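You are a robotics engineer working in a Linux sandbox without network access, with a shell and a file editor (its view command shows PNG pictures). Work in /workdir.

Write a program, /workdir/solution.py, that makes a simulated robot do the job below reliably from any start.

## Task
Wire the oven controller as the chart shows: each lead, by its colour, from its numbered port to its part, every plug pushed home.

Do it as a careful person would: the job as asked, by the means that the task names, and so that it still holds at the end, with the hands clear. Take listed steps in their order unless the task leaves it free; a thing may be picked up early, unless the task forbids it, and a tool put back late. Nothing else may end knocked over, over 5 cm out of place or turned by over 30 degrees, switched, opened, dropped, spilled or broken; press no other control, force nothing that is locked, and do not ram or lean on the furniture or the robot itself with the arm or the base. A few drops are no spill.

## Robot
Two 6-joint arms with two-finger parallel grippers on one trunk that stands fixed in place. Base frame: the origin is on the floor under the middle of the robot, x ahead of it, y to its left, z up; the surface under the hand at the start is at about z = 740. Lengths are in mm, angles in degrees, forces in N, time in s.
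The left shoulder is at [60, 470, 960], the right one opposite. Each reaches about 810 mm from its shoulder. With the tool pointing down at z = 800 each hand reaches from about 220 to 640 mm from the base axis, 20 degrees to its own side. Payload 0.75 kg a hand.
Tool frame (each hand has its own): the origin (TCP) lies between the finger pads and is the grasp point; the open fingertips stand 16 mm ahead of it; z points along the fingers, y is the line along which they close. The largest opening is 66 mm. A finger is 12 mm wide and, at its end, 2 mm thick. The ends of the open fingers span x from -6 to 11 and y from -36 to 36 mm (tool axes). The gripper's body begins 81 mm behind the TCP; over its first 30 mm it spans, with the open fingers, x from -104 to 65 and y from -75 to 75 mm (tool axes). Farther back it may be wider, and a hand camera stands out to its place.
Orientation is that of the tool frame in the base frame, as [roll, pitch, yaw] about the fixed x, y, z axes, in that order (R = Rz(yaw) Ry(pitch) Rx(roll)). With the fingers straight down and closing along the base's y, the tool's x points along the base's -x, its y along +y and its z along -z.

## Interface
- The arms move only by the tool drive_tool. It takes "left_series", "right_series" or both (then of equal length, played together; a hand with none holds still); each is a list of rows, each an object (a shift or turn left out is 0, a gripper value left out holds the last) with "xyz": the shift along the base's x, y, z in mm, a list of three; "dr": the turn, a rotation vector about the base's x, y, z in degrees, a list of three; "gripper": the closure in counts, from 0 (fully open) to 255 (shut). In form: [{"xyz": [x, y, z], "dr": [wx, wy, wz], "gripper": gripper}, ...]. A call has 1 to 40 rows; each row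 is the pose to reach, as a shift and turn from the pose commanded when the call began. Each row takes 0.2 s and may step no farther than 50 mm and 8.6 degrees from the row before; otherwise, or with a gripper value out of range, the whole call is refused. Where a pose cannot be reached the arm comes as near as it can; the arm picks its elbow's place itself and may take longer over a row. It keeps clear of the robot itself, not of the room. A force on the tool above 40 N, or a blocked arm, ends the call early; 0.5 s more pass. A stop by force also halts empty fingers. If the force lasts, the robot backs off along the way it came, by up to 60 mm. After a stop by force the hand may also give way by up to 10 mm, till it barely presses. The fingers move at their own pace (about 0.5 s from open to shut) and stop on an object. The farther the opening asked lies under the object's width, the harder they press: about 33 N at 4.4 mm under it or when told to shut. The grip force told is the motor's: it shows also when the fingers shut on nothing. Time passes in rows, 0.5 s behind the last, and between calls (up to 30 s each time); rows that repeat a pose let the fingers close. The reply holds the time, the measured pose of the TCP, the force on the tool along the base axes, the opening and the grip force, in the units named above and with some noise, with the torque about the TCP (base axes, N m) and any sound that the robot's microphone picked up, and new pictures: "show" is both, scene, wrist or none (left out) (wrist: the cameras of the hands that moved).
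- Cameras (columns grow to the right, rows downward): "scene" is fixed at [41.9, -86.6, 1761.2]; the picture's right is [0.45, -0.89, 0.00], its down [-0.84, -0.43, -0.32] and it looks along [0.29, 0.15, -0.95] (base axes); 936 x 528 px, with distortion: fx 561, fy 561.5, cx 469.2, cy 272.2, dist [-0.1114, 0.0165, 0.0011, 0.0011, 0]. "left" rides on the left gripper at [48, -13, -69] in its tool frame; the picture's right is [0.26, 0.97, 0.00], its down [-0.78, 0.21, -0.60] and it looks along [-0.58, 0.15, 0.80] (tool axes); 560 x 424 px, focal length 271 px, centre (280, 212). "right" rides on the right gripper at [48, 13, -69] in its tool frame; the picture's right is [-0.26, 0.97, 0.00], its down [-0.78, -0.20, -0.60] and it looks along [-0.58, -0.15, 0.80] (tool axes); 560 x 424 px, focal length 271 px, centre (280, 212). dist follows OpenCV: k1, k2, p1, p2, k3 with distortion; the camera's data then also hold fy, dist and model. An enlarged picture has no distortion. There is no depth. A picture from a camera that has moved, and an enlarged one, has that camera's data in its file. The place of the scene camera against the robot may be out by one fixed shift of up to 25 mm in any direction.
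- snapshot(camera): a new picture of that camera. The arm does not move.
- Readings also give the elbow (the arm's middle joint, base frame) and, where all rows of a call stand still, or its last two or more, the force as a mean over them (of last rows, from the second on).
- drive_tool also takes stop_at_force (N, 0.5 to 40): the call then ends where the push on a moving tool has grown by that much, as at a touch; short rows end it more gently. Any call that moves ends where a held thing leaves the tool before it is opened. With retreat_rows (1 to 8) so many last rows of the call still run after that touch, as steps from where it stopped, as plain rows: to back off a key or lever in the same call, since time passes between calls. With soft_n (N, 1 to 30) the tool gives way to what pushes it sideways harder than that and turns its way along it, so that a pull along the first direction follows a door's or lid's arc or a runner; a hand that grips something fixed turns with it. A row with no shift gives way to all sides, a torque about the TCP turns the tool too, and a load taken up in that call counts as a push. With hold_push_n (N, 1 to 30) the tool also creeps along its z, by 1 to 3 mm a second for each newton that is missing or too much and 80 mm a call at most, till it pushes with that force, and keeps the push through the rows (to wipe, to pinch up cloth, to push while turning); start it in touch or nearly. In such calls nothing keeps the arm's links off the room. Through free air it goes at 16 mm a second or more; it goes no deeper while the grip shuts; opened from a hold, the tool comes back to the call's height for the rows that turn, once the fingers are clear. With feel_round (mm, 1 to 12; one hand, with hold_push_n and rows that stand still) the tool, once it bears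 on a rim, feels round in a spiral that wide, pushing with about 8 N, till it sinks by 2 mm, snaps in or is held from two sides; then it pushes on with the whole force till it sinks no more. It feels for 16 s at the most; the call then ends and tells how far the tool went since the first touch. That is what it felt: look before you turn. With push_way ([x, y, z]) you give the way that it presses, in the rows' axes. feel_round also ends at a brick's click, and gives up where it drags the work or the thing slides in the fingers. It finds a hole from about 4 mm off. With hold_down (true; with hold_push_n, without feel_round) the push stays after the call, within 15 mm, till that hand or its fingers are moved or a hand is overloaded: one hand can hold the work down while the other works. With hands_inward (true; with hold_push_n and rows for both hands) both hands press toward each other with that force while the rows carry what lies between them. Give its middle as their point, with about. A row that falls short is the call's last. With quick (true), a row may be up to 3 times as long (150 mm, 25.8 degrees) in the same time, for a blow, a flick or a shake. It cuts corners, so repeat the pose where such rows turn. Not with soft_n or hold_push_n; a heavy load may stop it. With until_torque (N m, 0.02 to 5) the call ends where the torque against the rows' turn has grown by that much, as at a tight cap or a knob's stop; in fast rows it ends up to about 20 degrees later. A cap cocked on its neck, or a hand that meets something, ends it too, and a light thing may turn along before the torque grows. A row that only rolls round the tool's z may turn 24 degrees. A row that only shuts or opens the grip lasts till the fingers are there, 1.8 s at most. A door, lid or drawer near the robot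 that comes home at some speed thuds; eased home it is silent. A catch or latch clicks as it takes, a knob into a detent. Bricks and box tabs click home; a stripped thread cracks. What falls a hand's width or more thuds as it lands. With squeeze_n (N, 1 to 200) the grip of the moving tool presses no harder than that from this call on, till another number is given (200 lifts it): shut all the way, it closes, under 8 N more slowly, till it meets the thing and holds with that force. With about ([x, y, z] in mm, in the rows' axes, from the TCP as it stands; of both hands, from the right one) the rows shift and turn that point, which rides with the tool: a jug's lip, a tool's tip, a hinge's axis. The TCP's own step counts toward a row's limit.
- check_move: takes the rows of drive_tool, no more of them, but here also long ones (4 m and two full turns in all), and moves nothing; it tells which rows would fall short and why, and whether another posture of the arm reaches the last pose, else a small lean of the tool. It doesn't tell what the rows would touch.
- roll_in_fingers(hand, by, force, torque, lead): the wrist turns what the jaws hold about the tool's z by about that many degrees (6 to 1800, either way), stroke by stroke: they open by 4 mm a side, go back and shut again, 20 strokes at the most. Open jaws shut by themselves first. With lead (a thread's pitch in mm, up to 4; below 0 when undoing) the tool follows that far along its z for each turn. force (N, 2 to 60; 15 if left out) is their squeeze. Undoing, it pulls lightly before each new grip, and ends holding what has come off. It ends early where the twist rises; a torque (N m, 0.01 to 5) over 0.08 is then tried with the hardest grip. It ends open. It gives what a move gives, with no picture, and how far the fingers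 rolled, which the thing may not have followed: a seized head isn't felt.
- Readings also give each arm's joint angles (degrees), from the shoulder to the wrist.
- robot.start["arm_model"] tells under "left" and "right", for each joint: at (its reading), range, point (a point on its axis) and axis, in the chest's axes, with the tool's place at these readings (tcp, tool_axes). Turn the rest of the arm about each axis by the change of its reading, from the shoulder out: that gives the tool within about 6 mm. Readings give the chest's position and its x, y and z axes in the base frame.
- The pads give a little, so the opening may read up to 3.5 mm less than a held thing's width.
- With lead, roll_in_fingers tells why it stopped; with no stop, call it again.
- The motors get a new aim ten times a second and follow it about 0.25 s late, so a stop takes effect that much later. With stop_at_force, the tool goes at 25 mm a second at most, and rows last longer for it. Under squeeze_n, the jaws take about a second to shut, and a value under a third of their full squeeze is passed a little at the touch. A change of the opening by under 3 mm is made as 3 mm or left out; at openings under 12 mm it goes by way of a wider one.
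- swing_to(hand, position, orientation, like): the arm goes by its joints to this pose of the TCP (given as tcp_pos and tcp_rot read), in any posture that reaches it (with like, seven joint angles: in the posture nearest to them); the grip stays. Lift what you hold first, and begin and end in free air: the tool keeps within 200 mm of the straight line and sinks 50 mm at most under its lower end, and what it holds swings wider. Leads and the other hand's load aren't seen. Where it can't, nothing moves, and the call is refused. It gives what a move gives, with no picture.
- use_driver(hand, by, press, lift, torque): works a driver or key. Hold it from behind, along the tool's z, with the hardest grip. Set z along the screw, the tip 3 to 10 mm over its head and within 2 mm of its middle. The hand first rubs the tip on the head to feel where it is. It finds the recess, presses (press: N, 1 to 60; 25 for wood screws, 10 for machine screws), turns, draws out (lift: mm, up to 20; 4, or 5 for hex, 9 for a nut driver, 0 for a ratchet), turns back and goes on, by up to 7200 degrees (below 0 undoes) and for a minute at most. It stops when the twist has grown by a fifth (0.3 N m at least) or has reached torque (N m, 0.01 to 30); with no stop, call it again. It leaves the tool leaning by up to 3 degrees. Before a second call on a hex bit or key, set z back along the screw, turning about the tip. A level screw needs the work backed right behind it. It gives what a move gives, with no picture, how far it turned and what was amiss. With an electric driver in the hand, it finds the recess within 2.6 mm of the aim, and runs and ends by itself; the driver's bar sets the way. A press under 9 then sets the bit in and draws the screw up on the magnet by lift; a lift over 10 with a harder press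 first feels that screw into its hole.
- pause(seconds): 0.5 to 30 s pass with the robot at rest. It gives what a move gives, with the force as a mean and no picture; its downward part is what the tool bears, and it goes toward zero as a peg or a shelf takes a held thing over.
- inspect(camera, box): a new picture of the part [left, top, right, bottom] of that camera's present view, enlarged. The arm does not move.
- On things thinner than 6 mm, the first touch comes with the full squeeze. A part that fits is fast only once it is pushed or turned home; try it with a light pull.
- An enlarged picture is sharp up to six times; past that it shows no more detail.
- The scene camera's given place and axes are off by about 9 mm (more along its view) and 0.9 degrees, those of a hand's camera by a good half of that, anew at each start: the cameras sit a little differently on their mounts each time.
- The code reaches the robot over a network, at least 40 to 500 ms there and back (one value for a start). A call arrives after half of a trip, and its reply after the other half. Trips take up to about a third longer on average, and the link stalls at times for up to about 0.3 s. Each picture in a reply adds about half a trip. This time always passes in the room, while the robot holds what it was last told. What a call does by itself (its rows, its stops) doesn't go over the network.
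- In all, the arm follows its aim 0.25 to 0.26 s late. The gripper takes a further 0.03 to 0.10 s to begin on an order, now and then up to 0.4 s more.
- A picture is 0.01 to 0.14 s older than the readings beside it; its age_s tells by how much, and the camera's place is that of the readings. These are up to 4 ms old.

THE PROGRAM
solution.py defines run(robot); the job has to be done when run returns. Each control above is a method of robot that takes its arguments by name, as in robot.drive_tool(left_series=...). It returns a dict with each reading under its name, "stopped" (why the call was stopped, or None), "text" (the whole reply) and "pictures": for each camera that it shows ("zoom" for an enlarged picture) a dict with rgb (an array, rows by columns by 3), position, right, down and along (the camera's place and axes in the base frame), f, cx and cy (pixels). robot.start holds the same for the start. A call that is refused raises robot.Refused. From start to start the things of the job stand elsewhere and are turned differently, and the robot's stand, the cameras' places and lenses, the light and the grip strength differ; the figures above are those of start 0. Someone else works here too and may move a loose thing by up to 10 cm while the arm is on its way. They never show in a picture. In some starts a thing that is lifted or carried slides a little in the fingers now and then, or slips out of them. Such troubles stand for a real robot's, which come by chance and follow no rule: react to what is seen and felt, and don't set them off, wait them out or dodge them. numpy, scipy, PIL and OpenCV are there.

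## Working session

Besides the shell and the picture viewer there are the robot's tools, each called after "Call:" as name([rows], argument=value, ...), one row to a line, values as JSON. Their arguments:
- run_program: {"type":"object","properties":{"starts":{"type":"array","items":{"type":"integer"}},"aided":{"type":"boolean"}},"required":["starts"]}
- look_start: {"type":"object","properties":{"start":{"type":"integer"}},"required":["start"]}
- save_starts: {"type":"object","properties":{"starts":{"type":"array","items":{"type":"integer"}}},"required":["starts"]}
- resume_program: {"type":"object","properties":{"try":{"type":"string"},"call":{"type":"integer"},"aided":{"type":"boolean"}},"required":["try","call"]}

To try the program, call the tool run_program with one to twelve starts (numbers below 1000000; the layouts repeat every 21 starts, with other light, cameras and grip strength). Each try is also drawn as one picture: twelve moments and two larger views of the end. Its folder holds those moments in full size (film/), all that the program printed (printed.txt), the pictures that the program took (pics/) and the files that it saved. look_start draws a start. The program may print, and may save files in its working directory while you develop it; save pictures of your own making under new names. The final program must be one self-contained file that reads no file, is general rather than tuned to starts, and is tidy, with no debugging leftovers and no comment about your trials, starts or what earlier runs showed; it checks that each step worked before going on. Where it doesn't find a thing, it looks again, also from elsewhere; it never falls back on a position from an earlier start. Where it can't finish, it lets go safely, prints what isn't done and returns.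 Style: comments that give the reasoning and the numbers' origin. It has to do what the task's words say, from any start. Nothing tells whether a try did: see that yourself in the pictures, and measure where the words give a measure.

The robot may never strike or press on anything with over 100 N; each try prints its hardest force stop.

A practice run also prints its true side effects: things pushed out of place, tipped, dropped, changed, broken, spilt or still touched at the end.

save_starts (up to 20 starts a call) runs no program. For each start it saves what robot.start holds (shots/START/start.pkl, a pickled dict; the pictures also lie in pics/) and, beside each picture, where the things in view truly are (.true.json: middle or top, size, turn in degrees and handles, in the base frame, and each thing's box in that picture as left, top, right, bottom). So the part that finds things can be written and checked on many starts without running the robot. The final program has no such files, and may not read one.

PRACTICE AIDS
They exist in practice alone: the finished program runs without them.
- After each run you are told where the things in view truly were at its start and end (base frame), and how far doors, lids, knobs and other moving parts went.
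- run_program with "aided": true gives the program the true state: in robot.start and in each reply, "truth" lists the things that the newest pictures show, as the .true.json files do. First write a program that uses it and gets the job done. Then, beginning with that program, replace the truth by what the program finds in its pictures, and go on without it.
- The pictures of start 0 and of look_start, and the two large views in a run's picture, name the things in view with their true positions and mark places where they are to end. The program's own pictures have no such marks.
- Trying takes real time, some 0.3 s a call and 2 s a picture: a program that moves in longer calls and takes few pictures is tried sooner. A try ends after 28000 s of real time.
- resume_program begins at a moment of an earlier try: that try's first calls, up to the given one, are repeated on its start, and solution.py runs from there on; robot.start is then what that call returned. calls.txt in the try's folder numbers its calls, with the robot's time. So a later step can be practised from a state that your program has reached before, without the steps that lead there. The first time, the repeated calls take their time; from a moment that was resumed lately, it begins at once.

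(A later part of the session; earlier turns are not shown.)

```bash
cd /workdir; ls; wc -l src/* dev/* solution.py
```

```text
build.sh
dev
lib0.py
mont.py
pics
runs
shots
solution.py
src
start0
tmp
    89 src/a_geometry.py
   159 src/b_fitting.py
   265 src/c_models.py
   146 src/d_arms.py
    47 src/debug.py
   194 src/e_seeing.py
   175 src/f_hand.py
   208 src/g_plan.py
   323 src/h_job.py
   110 dev/board0.py
    33 dev/common.py
    54 dev/core0.py
    19 dev/fing0.py
    20 dev/kin0.py
   179 dev/old_e_hand.py
    12 dev/pics.py
    13 dev/plot.py
    40 dev/plug0.py
     9 dev/push.py
     9 dev/replay.py
    40 dev/t1.py
    23 dev/t10.py
    14 dev/t11.py
    21 dev/t12.py
     9 dev/t13.py
    16 dev/t14.py
    14 dev/t15.py
    14 dev/t16.py
    13 dev/t17.py
    19 dev/t18.py
    14 dev/t19.py
    29 dev/t2.py
    27 dev/t20.py
    17 dev/t21.py
     7 dev/t22.py
    19 dev/t23.py
    14 dev/t24.py
    30 dev/t25.py
    65 dev/t3.py
    54 dev/t4.py
    26 dev/t5.py
     9 dev/t6.py
    25 dev/t7.py
    16 dev/t8.py
    19 dev/t9.py
     5 dev/tail.py
    43 dev/x1.py
    20 dev/x2.py
    25 dev/x3.py
    24 dev/x4.py
    13 dev/x5.py
  1611 solution.py
  4399 total
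```

```bash
cd /workdir; cat src/g_plan.py; cat dev/t20.py
```

```text
# ---------------------------------------------------------------- planning

OPEN_TO_PICK, OPEN_TO_LET_GO = 28.0, 22.0  # mm; 7 and 4 mm of air beside the barrel


class Table:
    """What the hand cameras last saw lying in front of the board."""

    def __init__(self):
        self.plugs = []  # the newest first
        self.last_y = {}  # colour: where to begin looking for a plug that has gone missing
        self.colours = {colour: np.zeros(TopView.SHAPE, np.float32) for colour in COLOURS}

    def note(self, top):
        found = top.plugs()

        def gone(old):
            return (any(new.colour == old.colour and apart(old.pose, new.pose) < 15 for new in found)
                    or top.shows(old.pose) and top.plug_score(old.colour, flat(old.pose))[0] < 0.6)
        for old in filter(gone, self.plugs):
            self.forget(old)
        self.plugs = found + self.plugs
        for colour, shares in top.colours.items():
            self.colours[colour][top.seen] = shares[top.seen]

    def forget(self, plug):
        self.plugs = [other for other in self.plugs if other is not plug]
        self.last_y[plug.colour] = plug.pose[1, 3]

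    def clutter(self, colour, places, xs, ys):
        """The part of this patch of a plug's frame that other leads cover, for each place."""
        others = np.max([shares for other, shares in self.colours.items() if other != colour], axis=0)
        return TopView.at(others, places, [(x, y) for x in xs for y in ys]).mean(1)


def threat(places, socket, other):
    """0 to 1 for plugs lying at these places: how much the cord from socket to other
    will be in the way. It runs about like a Bezier arch 120 mm deep, and hangs in
    the air for the first 100 mm, where it would come between the fingers."""
    t = np.linspace(-0.05, 0.5, 12)
    x = SLEEVE_END - BARREL_HALF - 480 * t * (1 - t)
    y = SOCKETS[socket] + (SOCKETS[other] - SOCKETS[socket]) * t * t * (3 - 2 * t)
    away = np.hypot(places[..., :1] - x, places[..., 1:2] - y) / (18 + 30 * t)
    return (np.interp(t, (0.2, 0.35), (1, 0.3)) * np.exp(-0.5 * away ** 2)).max(-1)


# A move goes to the socket, or else to the spot; clears names the socket that it makes way for.
Move = namedtuple("Move", "cost plug arm grip socket spot clears", defaults=[None])


class Planner:
    """Chooses the next move of a lead. A plug goes straight to its socket if one
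    arm can both pick it up and plug it in. Otherwise it is laid down where the
    other arm, or another grip, can take over. Costs are in units of strain."""

    # The hand's lean, and its heading against the plug's. Leaning lifts the hand's body over the boxes.
    GRIPS = [(lean, 0) for lean in (0, 8, 15, 20, 25, 30)] + [(0, 180), (15, 180)]
    EXTRA_MOVE = 2.5

    def __init__(self, arms, table, chart, wired):
        self.table, self.chart, self.wired = table, chart, wired
        self.failures = Counter()
        # Spots lie so far from the face that the hand clears the boxes, and well inside the table's edge.
        self.spots = np.array([pose((x, y, BARREL_RADIUS), heading) for x in range(-200, -119, 16)
                               for y in range(-420, 381, 16) for heading in (0, -25, 25, -55, 55, -90, 90)])
        self.ways = [(arm, grip) for arm in arms for grip in self.GRIPS]
        self.laying = np.array([self.lay_costs(arm, self.spots, self.hold(grip)).min(0) for arm, grip in self.ways])

    @staticmethod
    def hold(grip, along=-2.0):
        return grip_on_plug(grip[0], along, grip[1])

    LAY_ROLLS = (0, -10, 10, -20, 20)

    def lay_costs(self, arm, spots, hold):
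        """For each roll about the plug's axis, which lets an arm reach farther sideways."""
        return np.array([arm.strain(spots @ pose(roll=roll) @ hold) + (roll / 28) ** 2 for roll in self.LAY_ROLLS])

    def room(self, tool, opening):
        """A cost for the hand coming within 10 mm of the board or its plugs."""
        free = clearance(tool, hand_points(opening), self.wired)
        return np.inf if free < 2 else (max(0, 10 - free) / 6) ** 2

    def pick_cost(self, arm, plug, hold):
        tool = plug @ hold
        return arm.strain(np.array([tool, shifted(tool, 45 * Z)])).max() + self.room(tool, OPEN_TO_PICK)

    def entry(self, arm, socket, hold):
        """The cost of plugging in with this hold on the plug, and the best roll."""
        options = [(np.inf, 0)]
        for roll in range(-35, 36, 7):
            before, home = (in_line(socket, depth, roll) @ hold for depth in (-25, HOME))
            cost = arm.strain(np.array([before, home])).max() + (roll / 28) ** 2
            if cost < min(options)[0]:
                options.append((cost + self.room(home, OPEN_TO_LET_GO), roll))
        return min(options)

    def picking(self, partner):
        """The cost of picking up in each way from each spot. The cord is stiff enough
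        to swing a plug that is let go about half way round to pointing away from partner."""
        places = flat(self.spots)
        natural = np.degrees(np.arctan2(places[:, 1] - partner[1, 3], 130))
        swung = self.spots.copy()
        swung[:, :3, :3] = turn(np.outer(natural - places[:, 2], Z) / 2) @ swung[:, :3, :3]
        costs = np.array([[arm.strain(spots @ self.hold(grip)) for arm, grip in self.ways]
                          for spots in (self.spots, swung)])
        return np.minimum(costs.mean(0), costs.min(0) + self.EXTRA_MOVE)

    def onward(self, socket, partner, untidy):
        """The cost of the rest of the way to the socket: straight in, and at best,
        from the hand in each way; and from each spot."""
        entering = np.array([np.inf if grip[1] else self.entry(arm, socket, self.hold(grip))[0]
                             + ((grip[0] - 25) / 20) ** 2 for arm, grip in self.ways])
        picking, from_hand = self.picking(partner), entering
        for _ in range(2):
            from_spot = self.EXTRA_MOVE + untidy + (picking + from_hand[:, None]).min(0)
            from_hand = np.minimum(entering, (self.laying + from_spot).min(1))
        return entering, from_hand, from_spot

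    def untidiness(self, colour):
        """For each spot: cords under the plug or the fingers, other plugs near, a cord left askew."""
        places = flat(self.spots)
        cost = 8 * self.table.clutter(colour, places, np.arange(-24, 44, 4), np.arange(-12, 13, 4))
        cost += 8 * self.table.clutter(colour, places, np.arange(-12, 13, 3), np.arange(-21, 22, 3))
        along = np.array([[x, 0, 0, 1] for x in (-40, -10, 15, 40)], float).T
        for other in self.table.plugs:
            offsets = (self.spots @ along)[..., None] - (other.pose @ along)[:, None]
            cost += (np.maximum(0, 45 - np.linalg.norm(offsets, axis=1).min((1, 2))) / 10) ** 2
        return cost + (places[:, 2] / 60) ** 2

    @staticmethod
    def cord_cost(plug, partner, side, fixed):
        """The cord is 400 mm long and needs some of that for its bends: past 300 it
        drags a loose partner along, past 345 it tugs at a fixed one. Swapping the two
        ends over would twist a loop into it, so the plug keeps to its side (1 is left)."""
        end = np.r_[SLEEVE_END, 0, 0, 1]
        offset = (plug @ end - partner @ end)[..., :3]
        over = np.maximum(0, np.linalg.norm(offset, axis=-1) - 300)
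        pull = np.where(over > 45, np.inf, (over / 45) ** 2) if fixed else over / 50
        return pull + np.clip((30 - side * offset[..., 1]) / 30, 0, 4)

    def free_sockets(self, colour):
        return sorted((socket for socket in self.chart[colour] if socket not in self.wired), key=SOCKETS.get)

    def loose(self, colour):
        """The lead's loose plugs as far as they are known, from right to left like its free sockets."""
        newest = [plug for plug in self.table.plugs if plug.colour == colour][:len(self.free_sockets(colour))]
        return sorted(newest, key=lambda plug: plug.pose[1, 3])

    def all_found(self, colour):
        return len(self.loose(colour)) == len(self.free_sockets(colour))

    def moves(self, colour, danger=0.0):
        """The possible moves of this lead, the best first, each with the cost of the
        whole lead. danger is a further cost for each spot."""
        sockets, free, plugs = sorted(self.chart[colour], key=SOCKETS.get), self.free_sockets(colour), self.loose(colour)
        others = [sockets[1 - sockets.index(socket)] for socket in free]
        partners = [plug.pose for plug in plugs[::-1]] if len(plugs) == 2 else [in_line(others[0])]
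        untidy = self.untidiness(colour) + danger
        routes = [self.onward(socket, partner, untidy + 3 * threat(flat(self.spots), other, socket))
                  for socket, other, partner in zip(free, others, partners)]
        failed = np.array([self.failures[colour, arm.side, grip] for arm, grip in self.ways])
        picks = [failed + [self.pick_cost(arm, plug.pose, self.hold(grip)) for arm, grip in self.ways]
                 for plug in plugs]
        moves = []
        for k, (plug, socket, other, partner) in enumerate(zip(plugs, free, others, partners)):
            entering, _, from_spot = routes[k]
            side = 1 if socket == sockets[1] else -1
            cord, seating, rest = self.cord_cost(self.spots, in_line(other), side, True), 0, 0
            if len(plugs) == 2:
                # From a spot, either end may be plugged in first.
                seating = self.cord_cost(in_line(socket), partner, side, False)
                cord = self.cord_cost(self.spots, partner, side, False) + np.minimum(seating, cord)
                rest = min((picks[1 - k] + routes[1 - k][1]).min(), 20)
            for way, (arm, grip) in enumerate(self.ways):
                lift, costs = rest + picks[k][way], self.laying[way] + from_spot + cord
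                moves += [Move(lift + entering[way] + seating, plug, arm, grip, socket, None),
                          Move(lift + costs.min(), plug, arm, grip, None, self.spots[costs.argmin()])]
        return sorted((move for move in moves if np.isfinite(move.cost)), key=lambda move: move.cost)

    def next_move(self, colour):
        """The lead's best move; but first, plugs that its cord would come to hang over are moved away."""
        moves = self.moves(colour)
        if not moves:
            raise Trouble(f"neither hand can get at the {colour} plugs")
        socket = moves[0].socket
        if socket is not None:
            other, = set(self.chart[colour]) - {socket}
            for plug in (plug for lead in self.chart if lead != colour and self.all_found(lead)
                         for plug in self.loose(lead)):
                if threat(flat(plug.pose), socket, other) > 0.6 and self.failures[plug.colour, socket] < 2:
                    danger = sum(4 * threat(flat(self.spots), *ends) for ends in permutations(self.chart[colour]))
                    away = [move for move in self.moves(plug.colour, danger) if move.plug is plug and not move.socket]
                    if away:
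                        return away[0]._replace(clears=socket)
        return moves[0]

    def next_lead(self, colours):
        """Of these, the first in the order that lays the fewest cords over loose plugs."""
        def harm(first, later):
            ys = [SOCKETS[socket] for socket in self.chart[first]] + [plug.pose[1, 3] for plug in self.loose(first)]
            return sum(max(threat(flat(plug.pose), *ends) for ends in permutations(self.chart[first]))
                       + 0.15 * (min(ys) < plug.pose[1, 3] < max(ys))  # the lead is dragged past it
                       for plug in self.loose(later))
        harms = {pair: harm(*pair) for pair in permutations(colours, 2)}
        return min(permutations(colours), key=lambda order: sum(harms[pair] for pair in combinations(order, 2)))[0]
# offline planner check on the truth of the saved starts
import pickle,time,sys
exec(open('solution.py').read()); LOGFILE[0]=None
L=[]; log=lambda *a:L.append(a)
class R:
    def __init__(s,n): s.start=pickle.load(open(f'shots/{n}/start.pkl','rb'))
    def snapshot(s,camera): return s.start
D=pickle.load(open('tmp/startviews.pkl','rb'))
for n in map(int,sys.argv[1:]):
    job=Job(R(n)); job.find_bearings(); t=time.time()
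    job.table.plugs=[Plug(c,P) for c,P in [d for d in D if d['n']==n][0]['plugs']]
    chart = {"blue": ("port 1", "GAS"), "green": ("port 2", "FONTE"), "red": ("port 3", "FAISCA"), "yellow": ("port 4", "SONDA"), "white": ("port 5", "ALARME")}
    pl=Planner(job.arms,job.table,chart,job.wired)
    print(n,'board',job.arms[0].calibration.state[1:3].round(),len(job.table.plugs),end=': ')
    col=None
    for k in range(24):
        op=[c for c in chart if pl.free_sockets(c)]
        if not op: break
        if col not in op: col=pl.next_lead(op); print('|',end=' ')
        try: m=pl.next_move(col)
        except Trouble as e: print(e); break
        pl.failures[m.plug.colour,m.clears]+=1
        print(f"{'*' if m.clears else ''}{m.plug.colour[0]}{m.plug.pose[1,3]:.0f}{m.arm.side[0].upper()}{m.grip[0]}>"+(m.socket.replace('port ','') if m.socket else '(%.0f,%.0f,%.0f)'%tuple(flat(m.spot))),end=' ')
        job.table.forget(m.plug)
        if m.socket: job.wired[m.socket]=m.plug.colour
        else: job.table.plugs.insert(0,Plug(m.plug.colour,m.spot))
    print(k,'moves',round(time.time()-t))
```

```bash
cd /workdir; cat src/h_job.py
```

```text
# ---------------------------------------------------------------- the job


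class Job:
    MOST_MOVES = 45  # ten plugs and a few hand-overs take about 14

    def __init__(self, robot):
        self.robot = robot
        self.arms = [Arm(robot, side) for side in ("left", "right")]
        self.busy = set(self.arms)  # the arms that are not parked
        self.table = Table()
        self.chart = {}  # colour: its port and its part
        self.wired = {}  # socket: the colour of the plug in it
        self.snapped = set()  # the sockets whose plug was heard going home
        self.planner = None
        self.random = np.random.default_rng(0)

    # ------------------------------------------------------------ looking

    def find_bearings(self):
        """Finds the board in the scene picture and then in each hand's, which also
        shows how the arm's readings are off."""
        scene = self.robot.start["pictures"]["scene"]
        for attempt in range(4):
            calibration = Calibration(*find_board(View(scene), attempt))
            for arm in self.arms:
                arm.calibration = calibration
            if all(self.wake(arm) for arm in self.arms):
                return
            for arm, side in zip(self.arms, (1, -1)):
                arm.go(inv(calibration.board()) @ hand_pose((260 + 20 * attempt, side * (380 - 50 * attempt), 1040)))
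            scene = self.robot.snapshot(camera="scene")["pictures"]["scene"]
        raise Trouble("the board was not found")

    def wake(self, arm):
        picture = self.robot.snapshot(camera=arm.side)["pictures"][arm.side]
        view = View(picture)
        mount = find_mount(view, arm.nominal, arm.opening)
        if mount is None:
            return False
        arm.mount = mount
        mask_fingers(view, mount, arm.opening)
        return arm.locate(view, self.wired)

    def use(self, arm):
        """Parks the other arm in front of its own shoulder."""
        for other in self.busy - {arm}:
            place = (300, 430 if other.side == "left" else -430, 960)
            other.travel(inv(other.calibration.board()) @ hand_pose(place))
        self.busy = {arm}

    def look(self, arm):
        view = arm.picture()
        arm.locate(view, self.wired)
        top = TopView(view, arm.camera())
        self.table.note(top)
        log('plugs', *[f'{p.colour[0]}{flat(p.pose).round()}' for p in self.table.plugs])
        return top

    def look_at(self, arm, place, height=Arm.TRAVEL_Z):
        self.use(arm)
        arm.travel(arm.outlook(place * [1, 1, 0], height), WIDEST)
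        return self.look(arm)

    def nearest_arm(self, y):
        left, right = self.arms
        return left if carry(left.calibration.board(), y * Y)[1] > 0 else right

    def seek(self, colour):
        """Looks over the table, outward from where the lead was last, until its loose plugs are found."""
        near = self.table.last_y.get(colour, 0)
        for x, height in ((-130, 200), (-70, 130), (-210, 130)):
            for y in sorted(np.arange(near % height - 4 * height, 480, height), key=lambda y: abs(y - near)):
                if y > -520 and not self.planner.all_found(colour):
                    self.look_at(self.nearest_arm(y), np.array([x, y, 0]), height)
        if not self.planner.all_found(colour):
            raise Trouble(f"a {colour} plug is nowhere to be seen")

    def survey(self):
        board = self.arms[0].calibration.board()
        for arm, side in zip(self.arms, (1, -1)):
            for y in (150, 340):
                arm.travel(hand_pose((-215, carry(inv(board), side * y * Y)[1], 230)))
                self.look(arm)
        self.busy = set()  # each now stands well on its own side

    # ------------------------------------------------------------ handling

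    def pick(self, move, top):
        """Lifts the plug. Gives the tool's pose in its frame, and whether other cords were near."""
        arm, colour = move.arm, move.plug.colour
        arm.go(shifted(move.plug.pose, 47 * Z) @ Planner.hold(move.grip), opening=OPEN_TO_PICK)
        view = arm.picture()
        arm.locate(view, self.wired)
        place, fit = fit_plug(view, arm.camera(), colour, move.plug.pose, (4, 4, 1.5, 5, 3), (10, 7, 5, 3, 2, 2))
        log('hover', fit.x, fit.found, fit.share)
        if fit.found < 35 or fit.share < 0.45:
            raise Trouble(f"the {colour} plug is not under the hand")
        place = lying(place)
        cords = Cords(Plug(colour, place), [top, TopView(view, arm.camera())])
        along, aside = cords.way_in(self.random)
        log('cords', cords.near(), along, aside, cords.any_height.sum(), cords.low.sum())
        dump('cords.pkl', (NOW['call'], cords.any_height, cords.low, along, aside))
        hold = Planner.hold(move.grip, along)

        def over(height, aside=0, back=0):
            return place @ pose((-back, aside, height)) @ hold

        # The fingers come down shut and open just over the barrel. So they comb any
        # cord that hangs there aside, instead of closing round it together with the plug.
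        arm.open_to(0)
        arm.go(over(40, aside), over(15, aside), pace=15)
        arm.open_to(OPEN_TO_PICK)
        if apart(over(14), arm.tool()) > 2.5:
            arm.go(over(12))
        arm.go(over(0.5))
        self.table.forget(move.plug)
        arm.open_to(0)
        log('at grasp', gap(arm.tool() @ inv(hold), place), arm.opening)
        if not arm.holds():
            raise Trouble(f"the fingers closed to {arm.opening} mm, not on the {colour} barrel")
        if cords.near():
            arm.go(over(8), over(14, back=55), pace=15)  # draws the pin out from under them
        return hold, cords.near()

    def lay(self, arm, colour, hold, spot, wary):
        roll = Planner.LAY_ROLLS[self.planner.lay_costs(arm, spot, hold).argmin()]
        # A rolled hand has to stay so high that its lower finger can open over the table.
        down = shifted(spot, (1 + 13 * np.sin(np.radians(abs(roll)))) * Z) @ pose(roll=roll)
        arm.travel(shifted(down, 22 * Z) @ hold, wary=wary)
        arm.go(down @ inv(arm.find_held(colour, inv(hold))), pace=12)
        self.let_go(arm)
        self.table.last_y[colour] = spot[1, 3]
        self.look_at(arm, spot[:3, 3])

    def plug_in(self, arm, colour, hold, socket, wary):
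        """Lines the plug up by the hand's camera, which sees both it and the board, and pushes it in."""
        arm.travel(in_line(socket, -22, self.planner.entry(arm, socket, hold)[1]) @ hold, wary=wary)
        # The socket's mouth takes a pin that is 2 mm off; should it miss twice, the aim is varied.
        for aside in ((0, 0), (0, 0), (0, 1.5), (0, -1.5), (1.5, 0), (-1.5, 0)):
            hold = inv(arm.find_held(colour, inv(hold)))
            cost, roll = self.planner.entry(arm, socket, hold)
            log('entry', socket, cost, roll)
            if not np.isfinite(cost):
                raise Trouble(f"the {colour} plug has shifted too far in the fingers")
            line = shifted(in_line(socket, 0, roll), (0, *aside)) @ hold
            arm.go(shifted(line, -16 * X))
            arm.locate(arm.picture(), self.wired)
            if self.push(arm, socket, line, 0) > 6:
                self.wired[socket] = colour
                return self.let_go(arm)
            arm.go(shifted(line, -22 * X), push=0 * X)
        raise Trouble(f"the {colour} plug does not enter {socket}")

    def push(self, arm, socket, line, touch, step=3.0):
        """Pushes a plug on in short steps until it snaps home, and gives the depth
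        reached. line is the tool's pose for depth 0, touch the depth at which the
        push begins to be felt."""
        def depth():
            return arm.tool()[0, 3] - line[0, 3]

        # Each joint keeps to one way throughout, so its friction stays the same and
        # can be read off on the way in.
        ways = Play.ways(arm.joints_for(shifted(line, 20 * X), arm.joints) - arm.joints_for(line, arm.joints))
        frictions = []
        for short in (11, 6, 1.5):
            arm.go(shifted(line, (touch - short) * X), ways=ways)
            frictions.append(arm.force)
        force = np.zeros(3)
        for _ in range(30):
            before = depth()
            reply = arm.go(shifted(line, (before + step) * X), ways=ways, push=force)
            log('PUSH', force[0], arm.tool()[:3, 3] - line[:3, 3], 0, reply.get('heard'), force[1:], arm.force - np.median(frictions, axis=0))
            if depth() > HOME - 6 and "snap" in (reply.get("heard") or ""):
                self.snapped.add(socket)
                break
            stuck_on_face = depth() < 4 and force[0] > 3
            if reply["stopped"] or depth() > HOME + 4 or force[0] > 30 or stuck_on_face and depth() < before + 1:
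                break
            # What the plug falls short is made up by force, at the arm's 1.2 N a mm. A load
            # from the side would jam the pin, so half of it is given way to at each step.
            force[0] = max(0, force[0] + 1.2 * (before + step - depth()))
            if depth() > 8:
                force[1:] += 0.5 * (arm.force - np.median(frictions, axis=0))[1:]
            elif force[0] < 3:
                frictions.append(arm.force)
        if not reply["stopped"]:
            arm.go(arm.tool(), push=0 * X)
        return depth()

    def press_home(self, socket, standing, step):
        """Pushes a plug that stands out by its shoulder, with the fingers round the
        sleeve: there it cannot slide through them. At 20 degrees' lean their front edges are upright."""
        hold = grip_on_plug(20, -BARREL_HALF - 5)
        cost, roll, arm = min((*self.planner.entry(arm, socket, hold), k) for k, arm in enumerate(self.arms))
        arm = self.arms[arm]
        line, touch = in_line(socket, 0, roll) @ hold, HOME - standing
        self.use(arm)
        arm.travel(shifted(line, (touch - 16, 0, 25)), OPEN_TO_LET_GO)
        arm.locate(arm.picture(), self.wired)
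        arm.go(shifted(line, (touch - 16) * X))
        arm.open_to(2 * SLEEVE_RADII[1])
        self.push(arm, socket, line, touch, step)
        self.let_go(arm)

    def let_go(self, arm):
        """Opens and rises clear, first back along the fingers."""
        arm.open_to(max(OPEN_TO_LET_GO, arm.opening))
        clear = shifted(arm.tool(), -20 * arm.tool()[:3, 2])
        arm.go(clear, shifted(clear, 25 * Z), push=0 * X)

    def carry_out(self, move, top):
        arm, colour = move.arm, move.plug.colour
        hold = Planner.hold(move.grip)
        try:
            hold, wary = self.pick(move, top)
            if move.socket is None:
                self.lay(arm, colour, hold, move.spot, wary)
            else:
                self.plug_in(arm, colour, hold, move.socket, wary)
        except Trouble:
            self.planner.failures[colour, arm.side, move.grip] += 0.5
            try:
                if arm.holds() and apart(arm.tool(), move.plug.pose) > 25:
                    arm.travel(move.plug.pose @ pose((-15, 0, 6)) @ hold)  # back to where it lay
            finally:
                self.let_go(arm)
            raise

    # ------------------------------------------------------------ checking

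    def standing_out(self, top, socket):
        """How far the plug in this socket is from home, or None if the picture does not show it there."""
        plug = find_barrel(top.view, top.camera, self.wired[socket], in_line(socket, HOME - 4), (9, 0.8, 1.5),
                           lambda points: top.view.shows(top.view.pixels(top.camera, points)))
        log('seat', socket, None if plug is None else -BARREL_HALF - plug[0, 3])
        return None if plug is None else -BARREL_HALF - plug[0, 3]

    def secure(self, socket, arm, top=None):
        """Sees to it that this plug is home. One that has come out is struck off the wired ones.
        Gives the last view, which may serve for the next socket."""
        standing = None if top is None else self.standing_out(top, socket)
        for step in (3, 6, 9, None):
            for aside in (0, 45, -45):
                if standing is None:
                    top = self.look_at(arm, np.array([-55, SOCKETS[socket] + aside, 0]), 105)
                    standing = self.standing_out(top, socket)
            if standing is None:
                self.table.last_y[self.wired.pop(socket)] = SOCKETS[socket]
                self.snapped.discard(socket)
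                return top
            # The pictures tell the gap to about 1 mm. A plug that was not heard gets one more push.
            if standing < 2.5 and (socket in self.snapped or step != 3):
                self.snapped.add(socket)
                return top
            self.snapped.discard(socket)
            if step is not None:
                self.press_home(socket, standing, step)
                arm, = self.busy
                standing = None
        raise Trouble(f"the plug in {socket} does not go home")

    def check_all(self):
        """Later leads may have tugged at earlier ones, so every plug is looked at again."""
        top = None
        for socket in sorted(self.wired, key=SOCKETS.get):
            near = top is not None and abs(top.camera[1, 3] - SOCKETS[socket]) < 140
            top = self.secure(socket, self.nearest_arm(SOCKETS[socket]), top if near else None)

    # ------------------------------------------------------------ the whole

    def advance(self, colour):
        """One move for this lead, planned again after a fresh look at the plug."""
        looked = top = None
        for _ in range(6):
            self.seek(colour)
            move = self.planner.next_move(colour)
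            log('MOVE', move.plug.colour, flat(move.plug.pose), move.arm.side, move.grip, move.socket or flat(move.spot), move.cost, move.clears)
            if looked and self.busy == {looked.arm} == {move.arm} and apart(looked.plug.pose, move.plug.pose) < 25:
                self.planner.failures[move.plug.colour, move.clears] += 1
                self.carry_out(move, top)
                return move.socket and self.secure(move.socket, move.arm)
            looked, top = move, self.look_at(move.arm, move.plug.pose[:3, 3])
        raise Trouble(f"the {colour} plugs do not lie still")

    def wire(self):
        self.find_bearings()
        self.survey()
        self.chart = {"blue": ("port 1", "GAS"), "green": ("port 2", "FONTE"), "red": ("port 3", "FAISCA"),
                      "yellow": ("port 4", "SONDA"), "white": ("port 5", "ALARME")}
        self.planner = Planner(self.arms, self.table, self.chart, self.wired)
        self.work()

    def work(self):
        troubles, colour = Counter(), None
        for _ in range(self.MOST_MOVES):
            try:
                open_leads = [lead for lead in self.chart if self.planner.free_sockets(lead)]
                if not open_leads:
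                    self.check_all()
                    if len(self.snapped) == len(SOCKETS):
                        return
                    continue
                # A lead is finished before the next is begun, unless it keeps giving trouble.
                least = min(troubles[lead] // 3 for lead in open_leads)
                if colour not in open_leads or troubles[colour] // 3 > least:
                    colour = self.planner.next_lead([lead for lead in open_leads if troubles[lead] // 3 == least])
                self.advance(colour)
            except Trouble as trouble:
                print("Trying again:", trouble)
                log('TROUBLE', trouble)
                troubles[colour] += 1
                if sum(troubles.values()) > 8:
                    break


def run(robot):
    job = Job(robot)
    job.wire()
    job.use(None)
    print(len(job.snapped), 'home')
```

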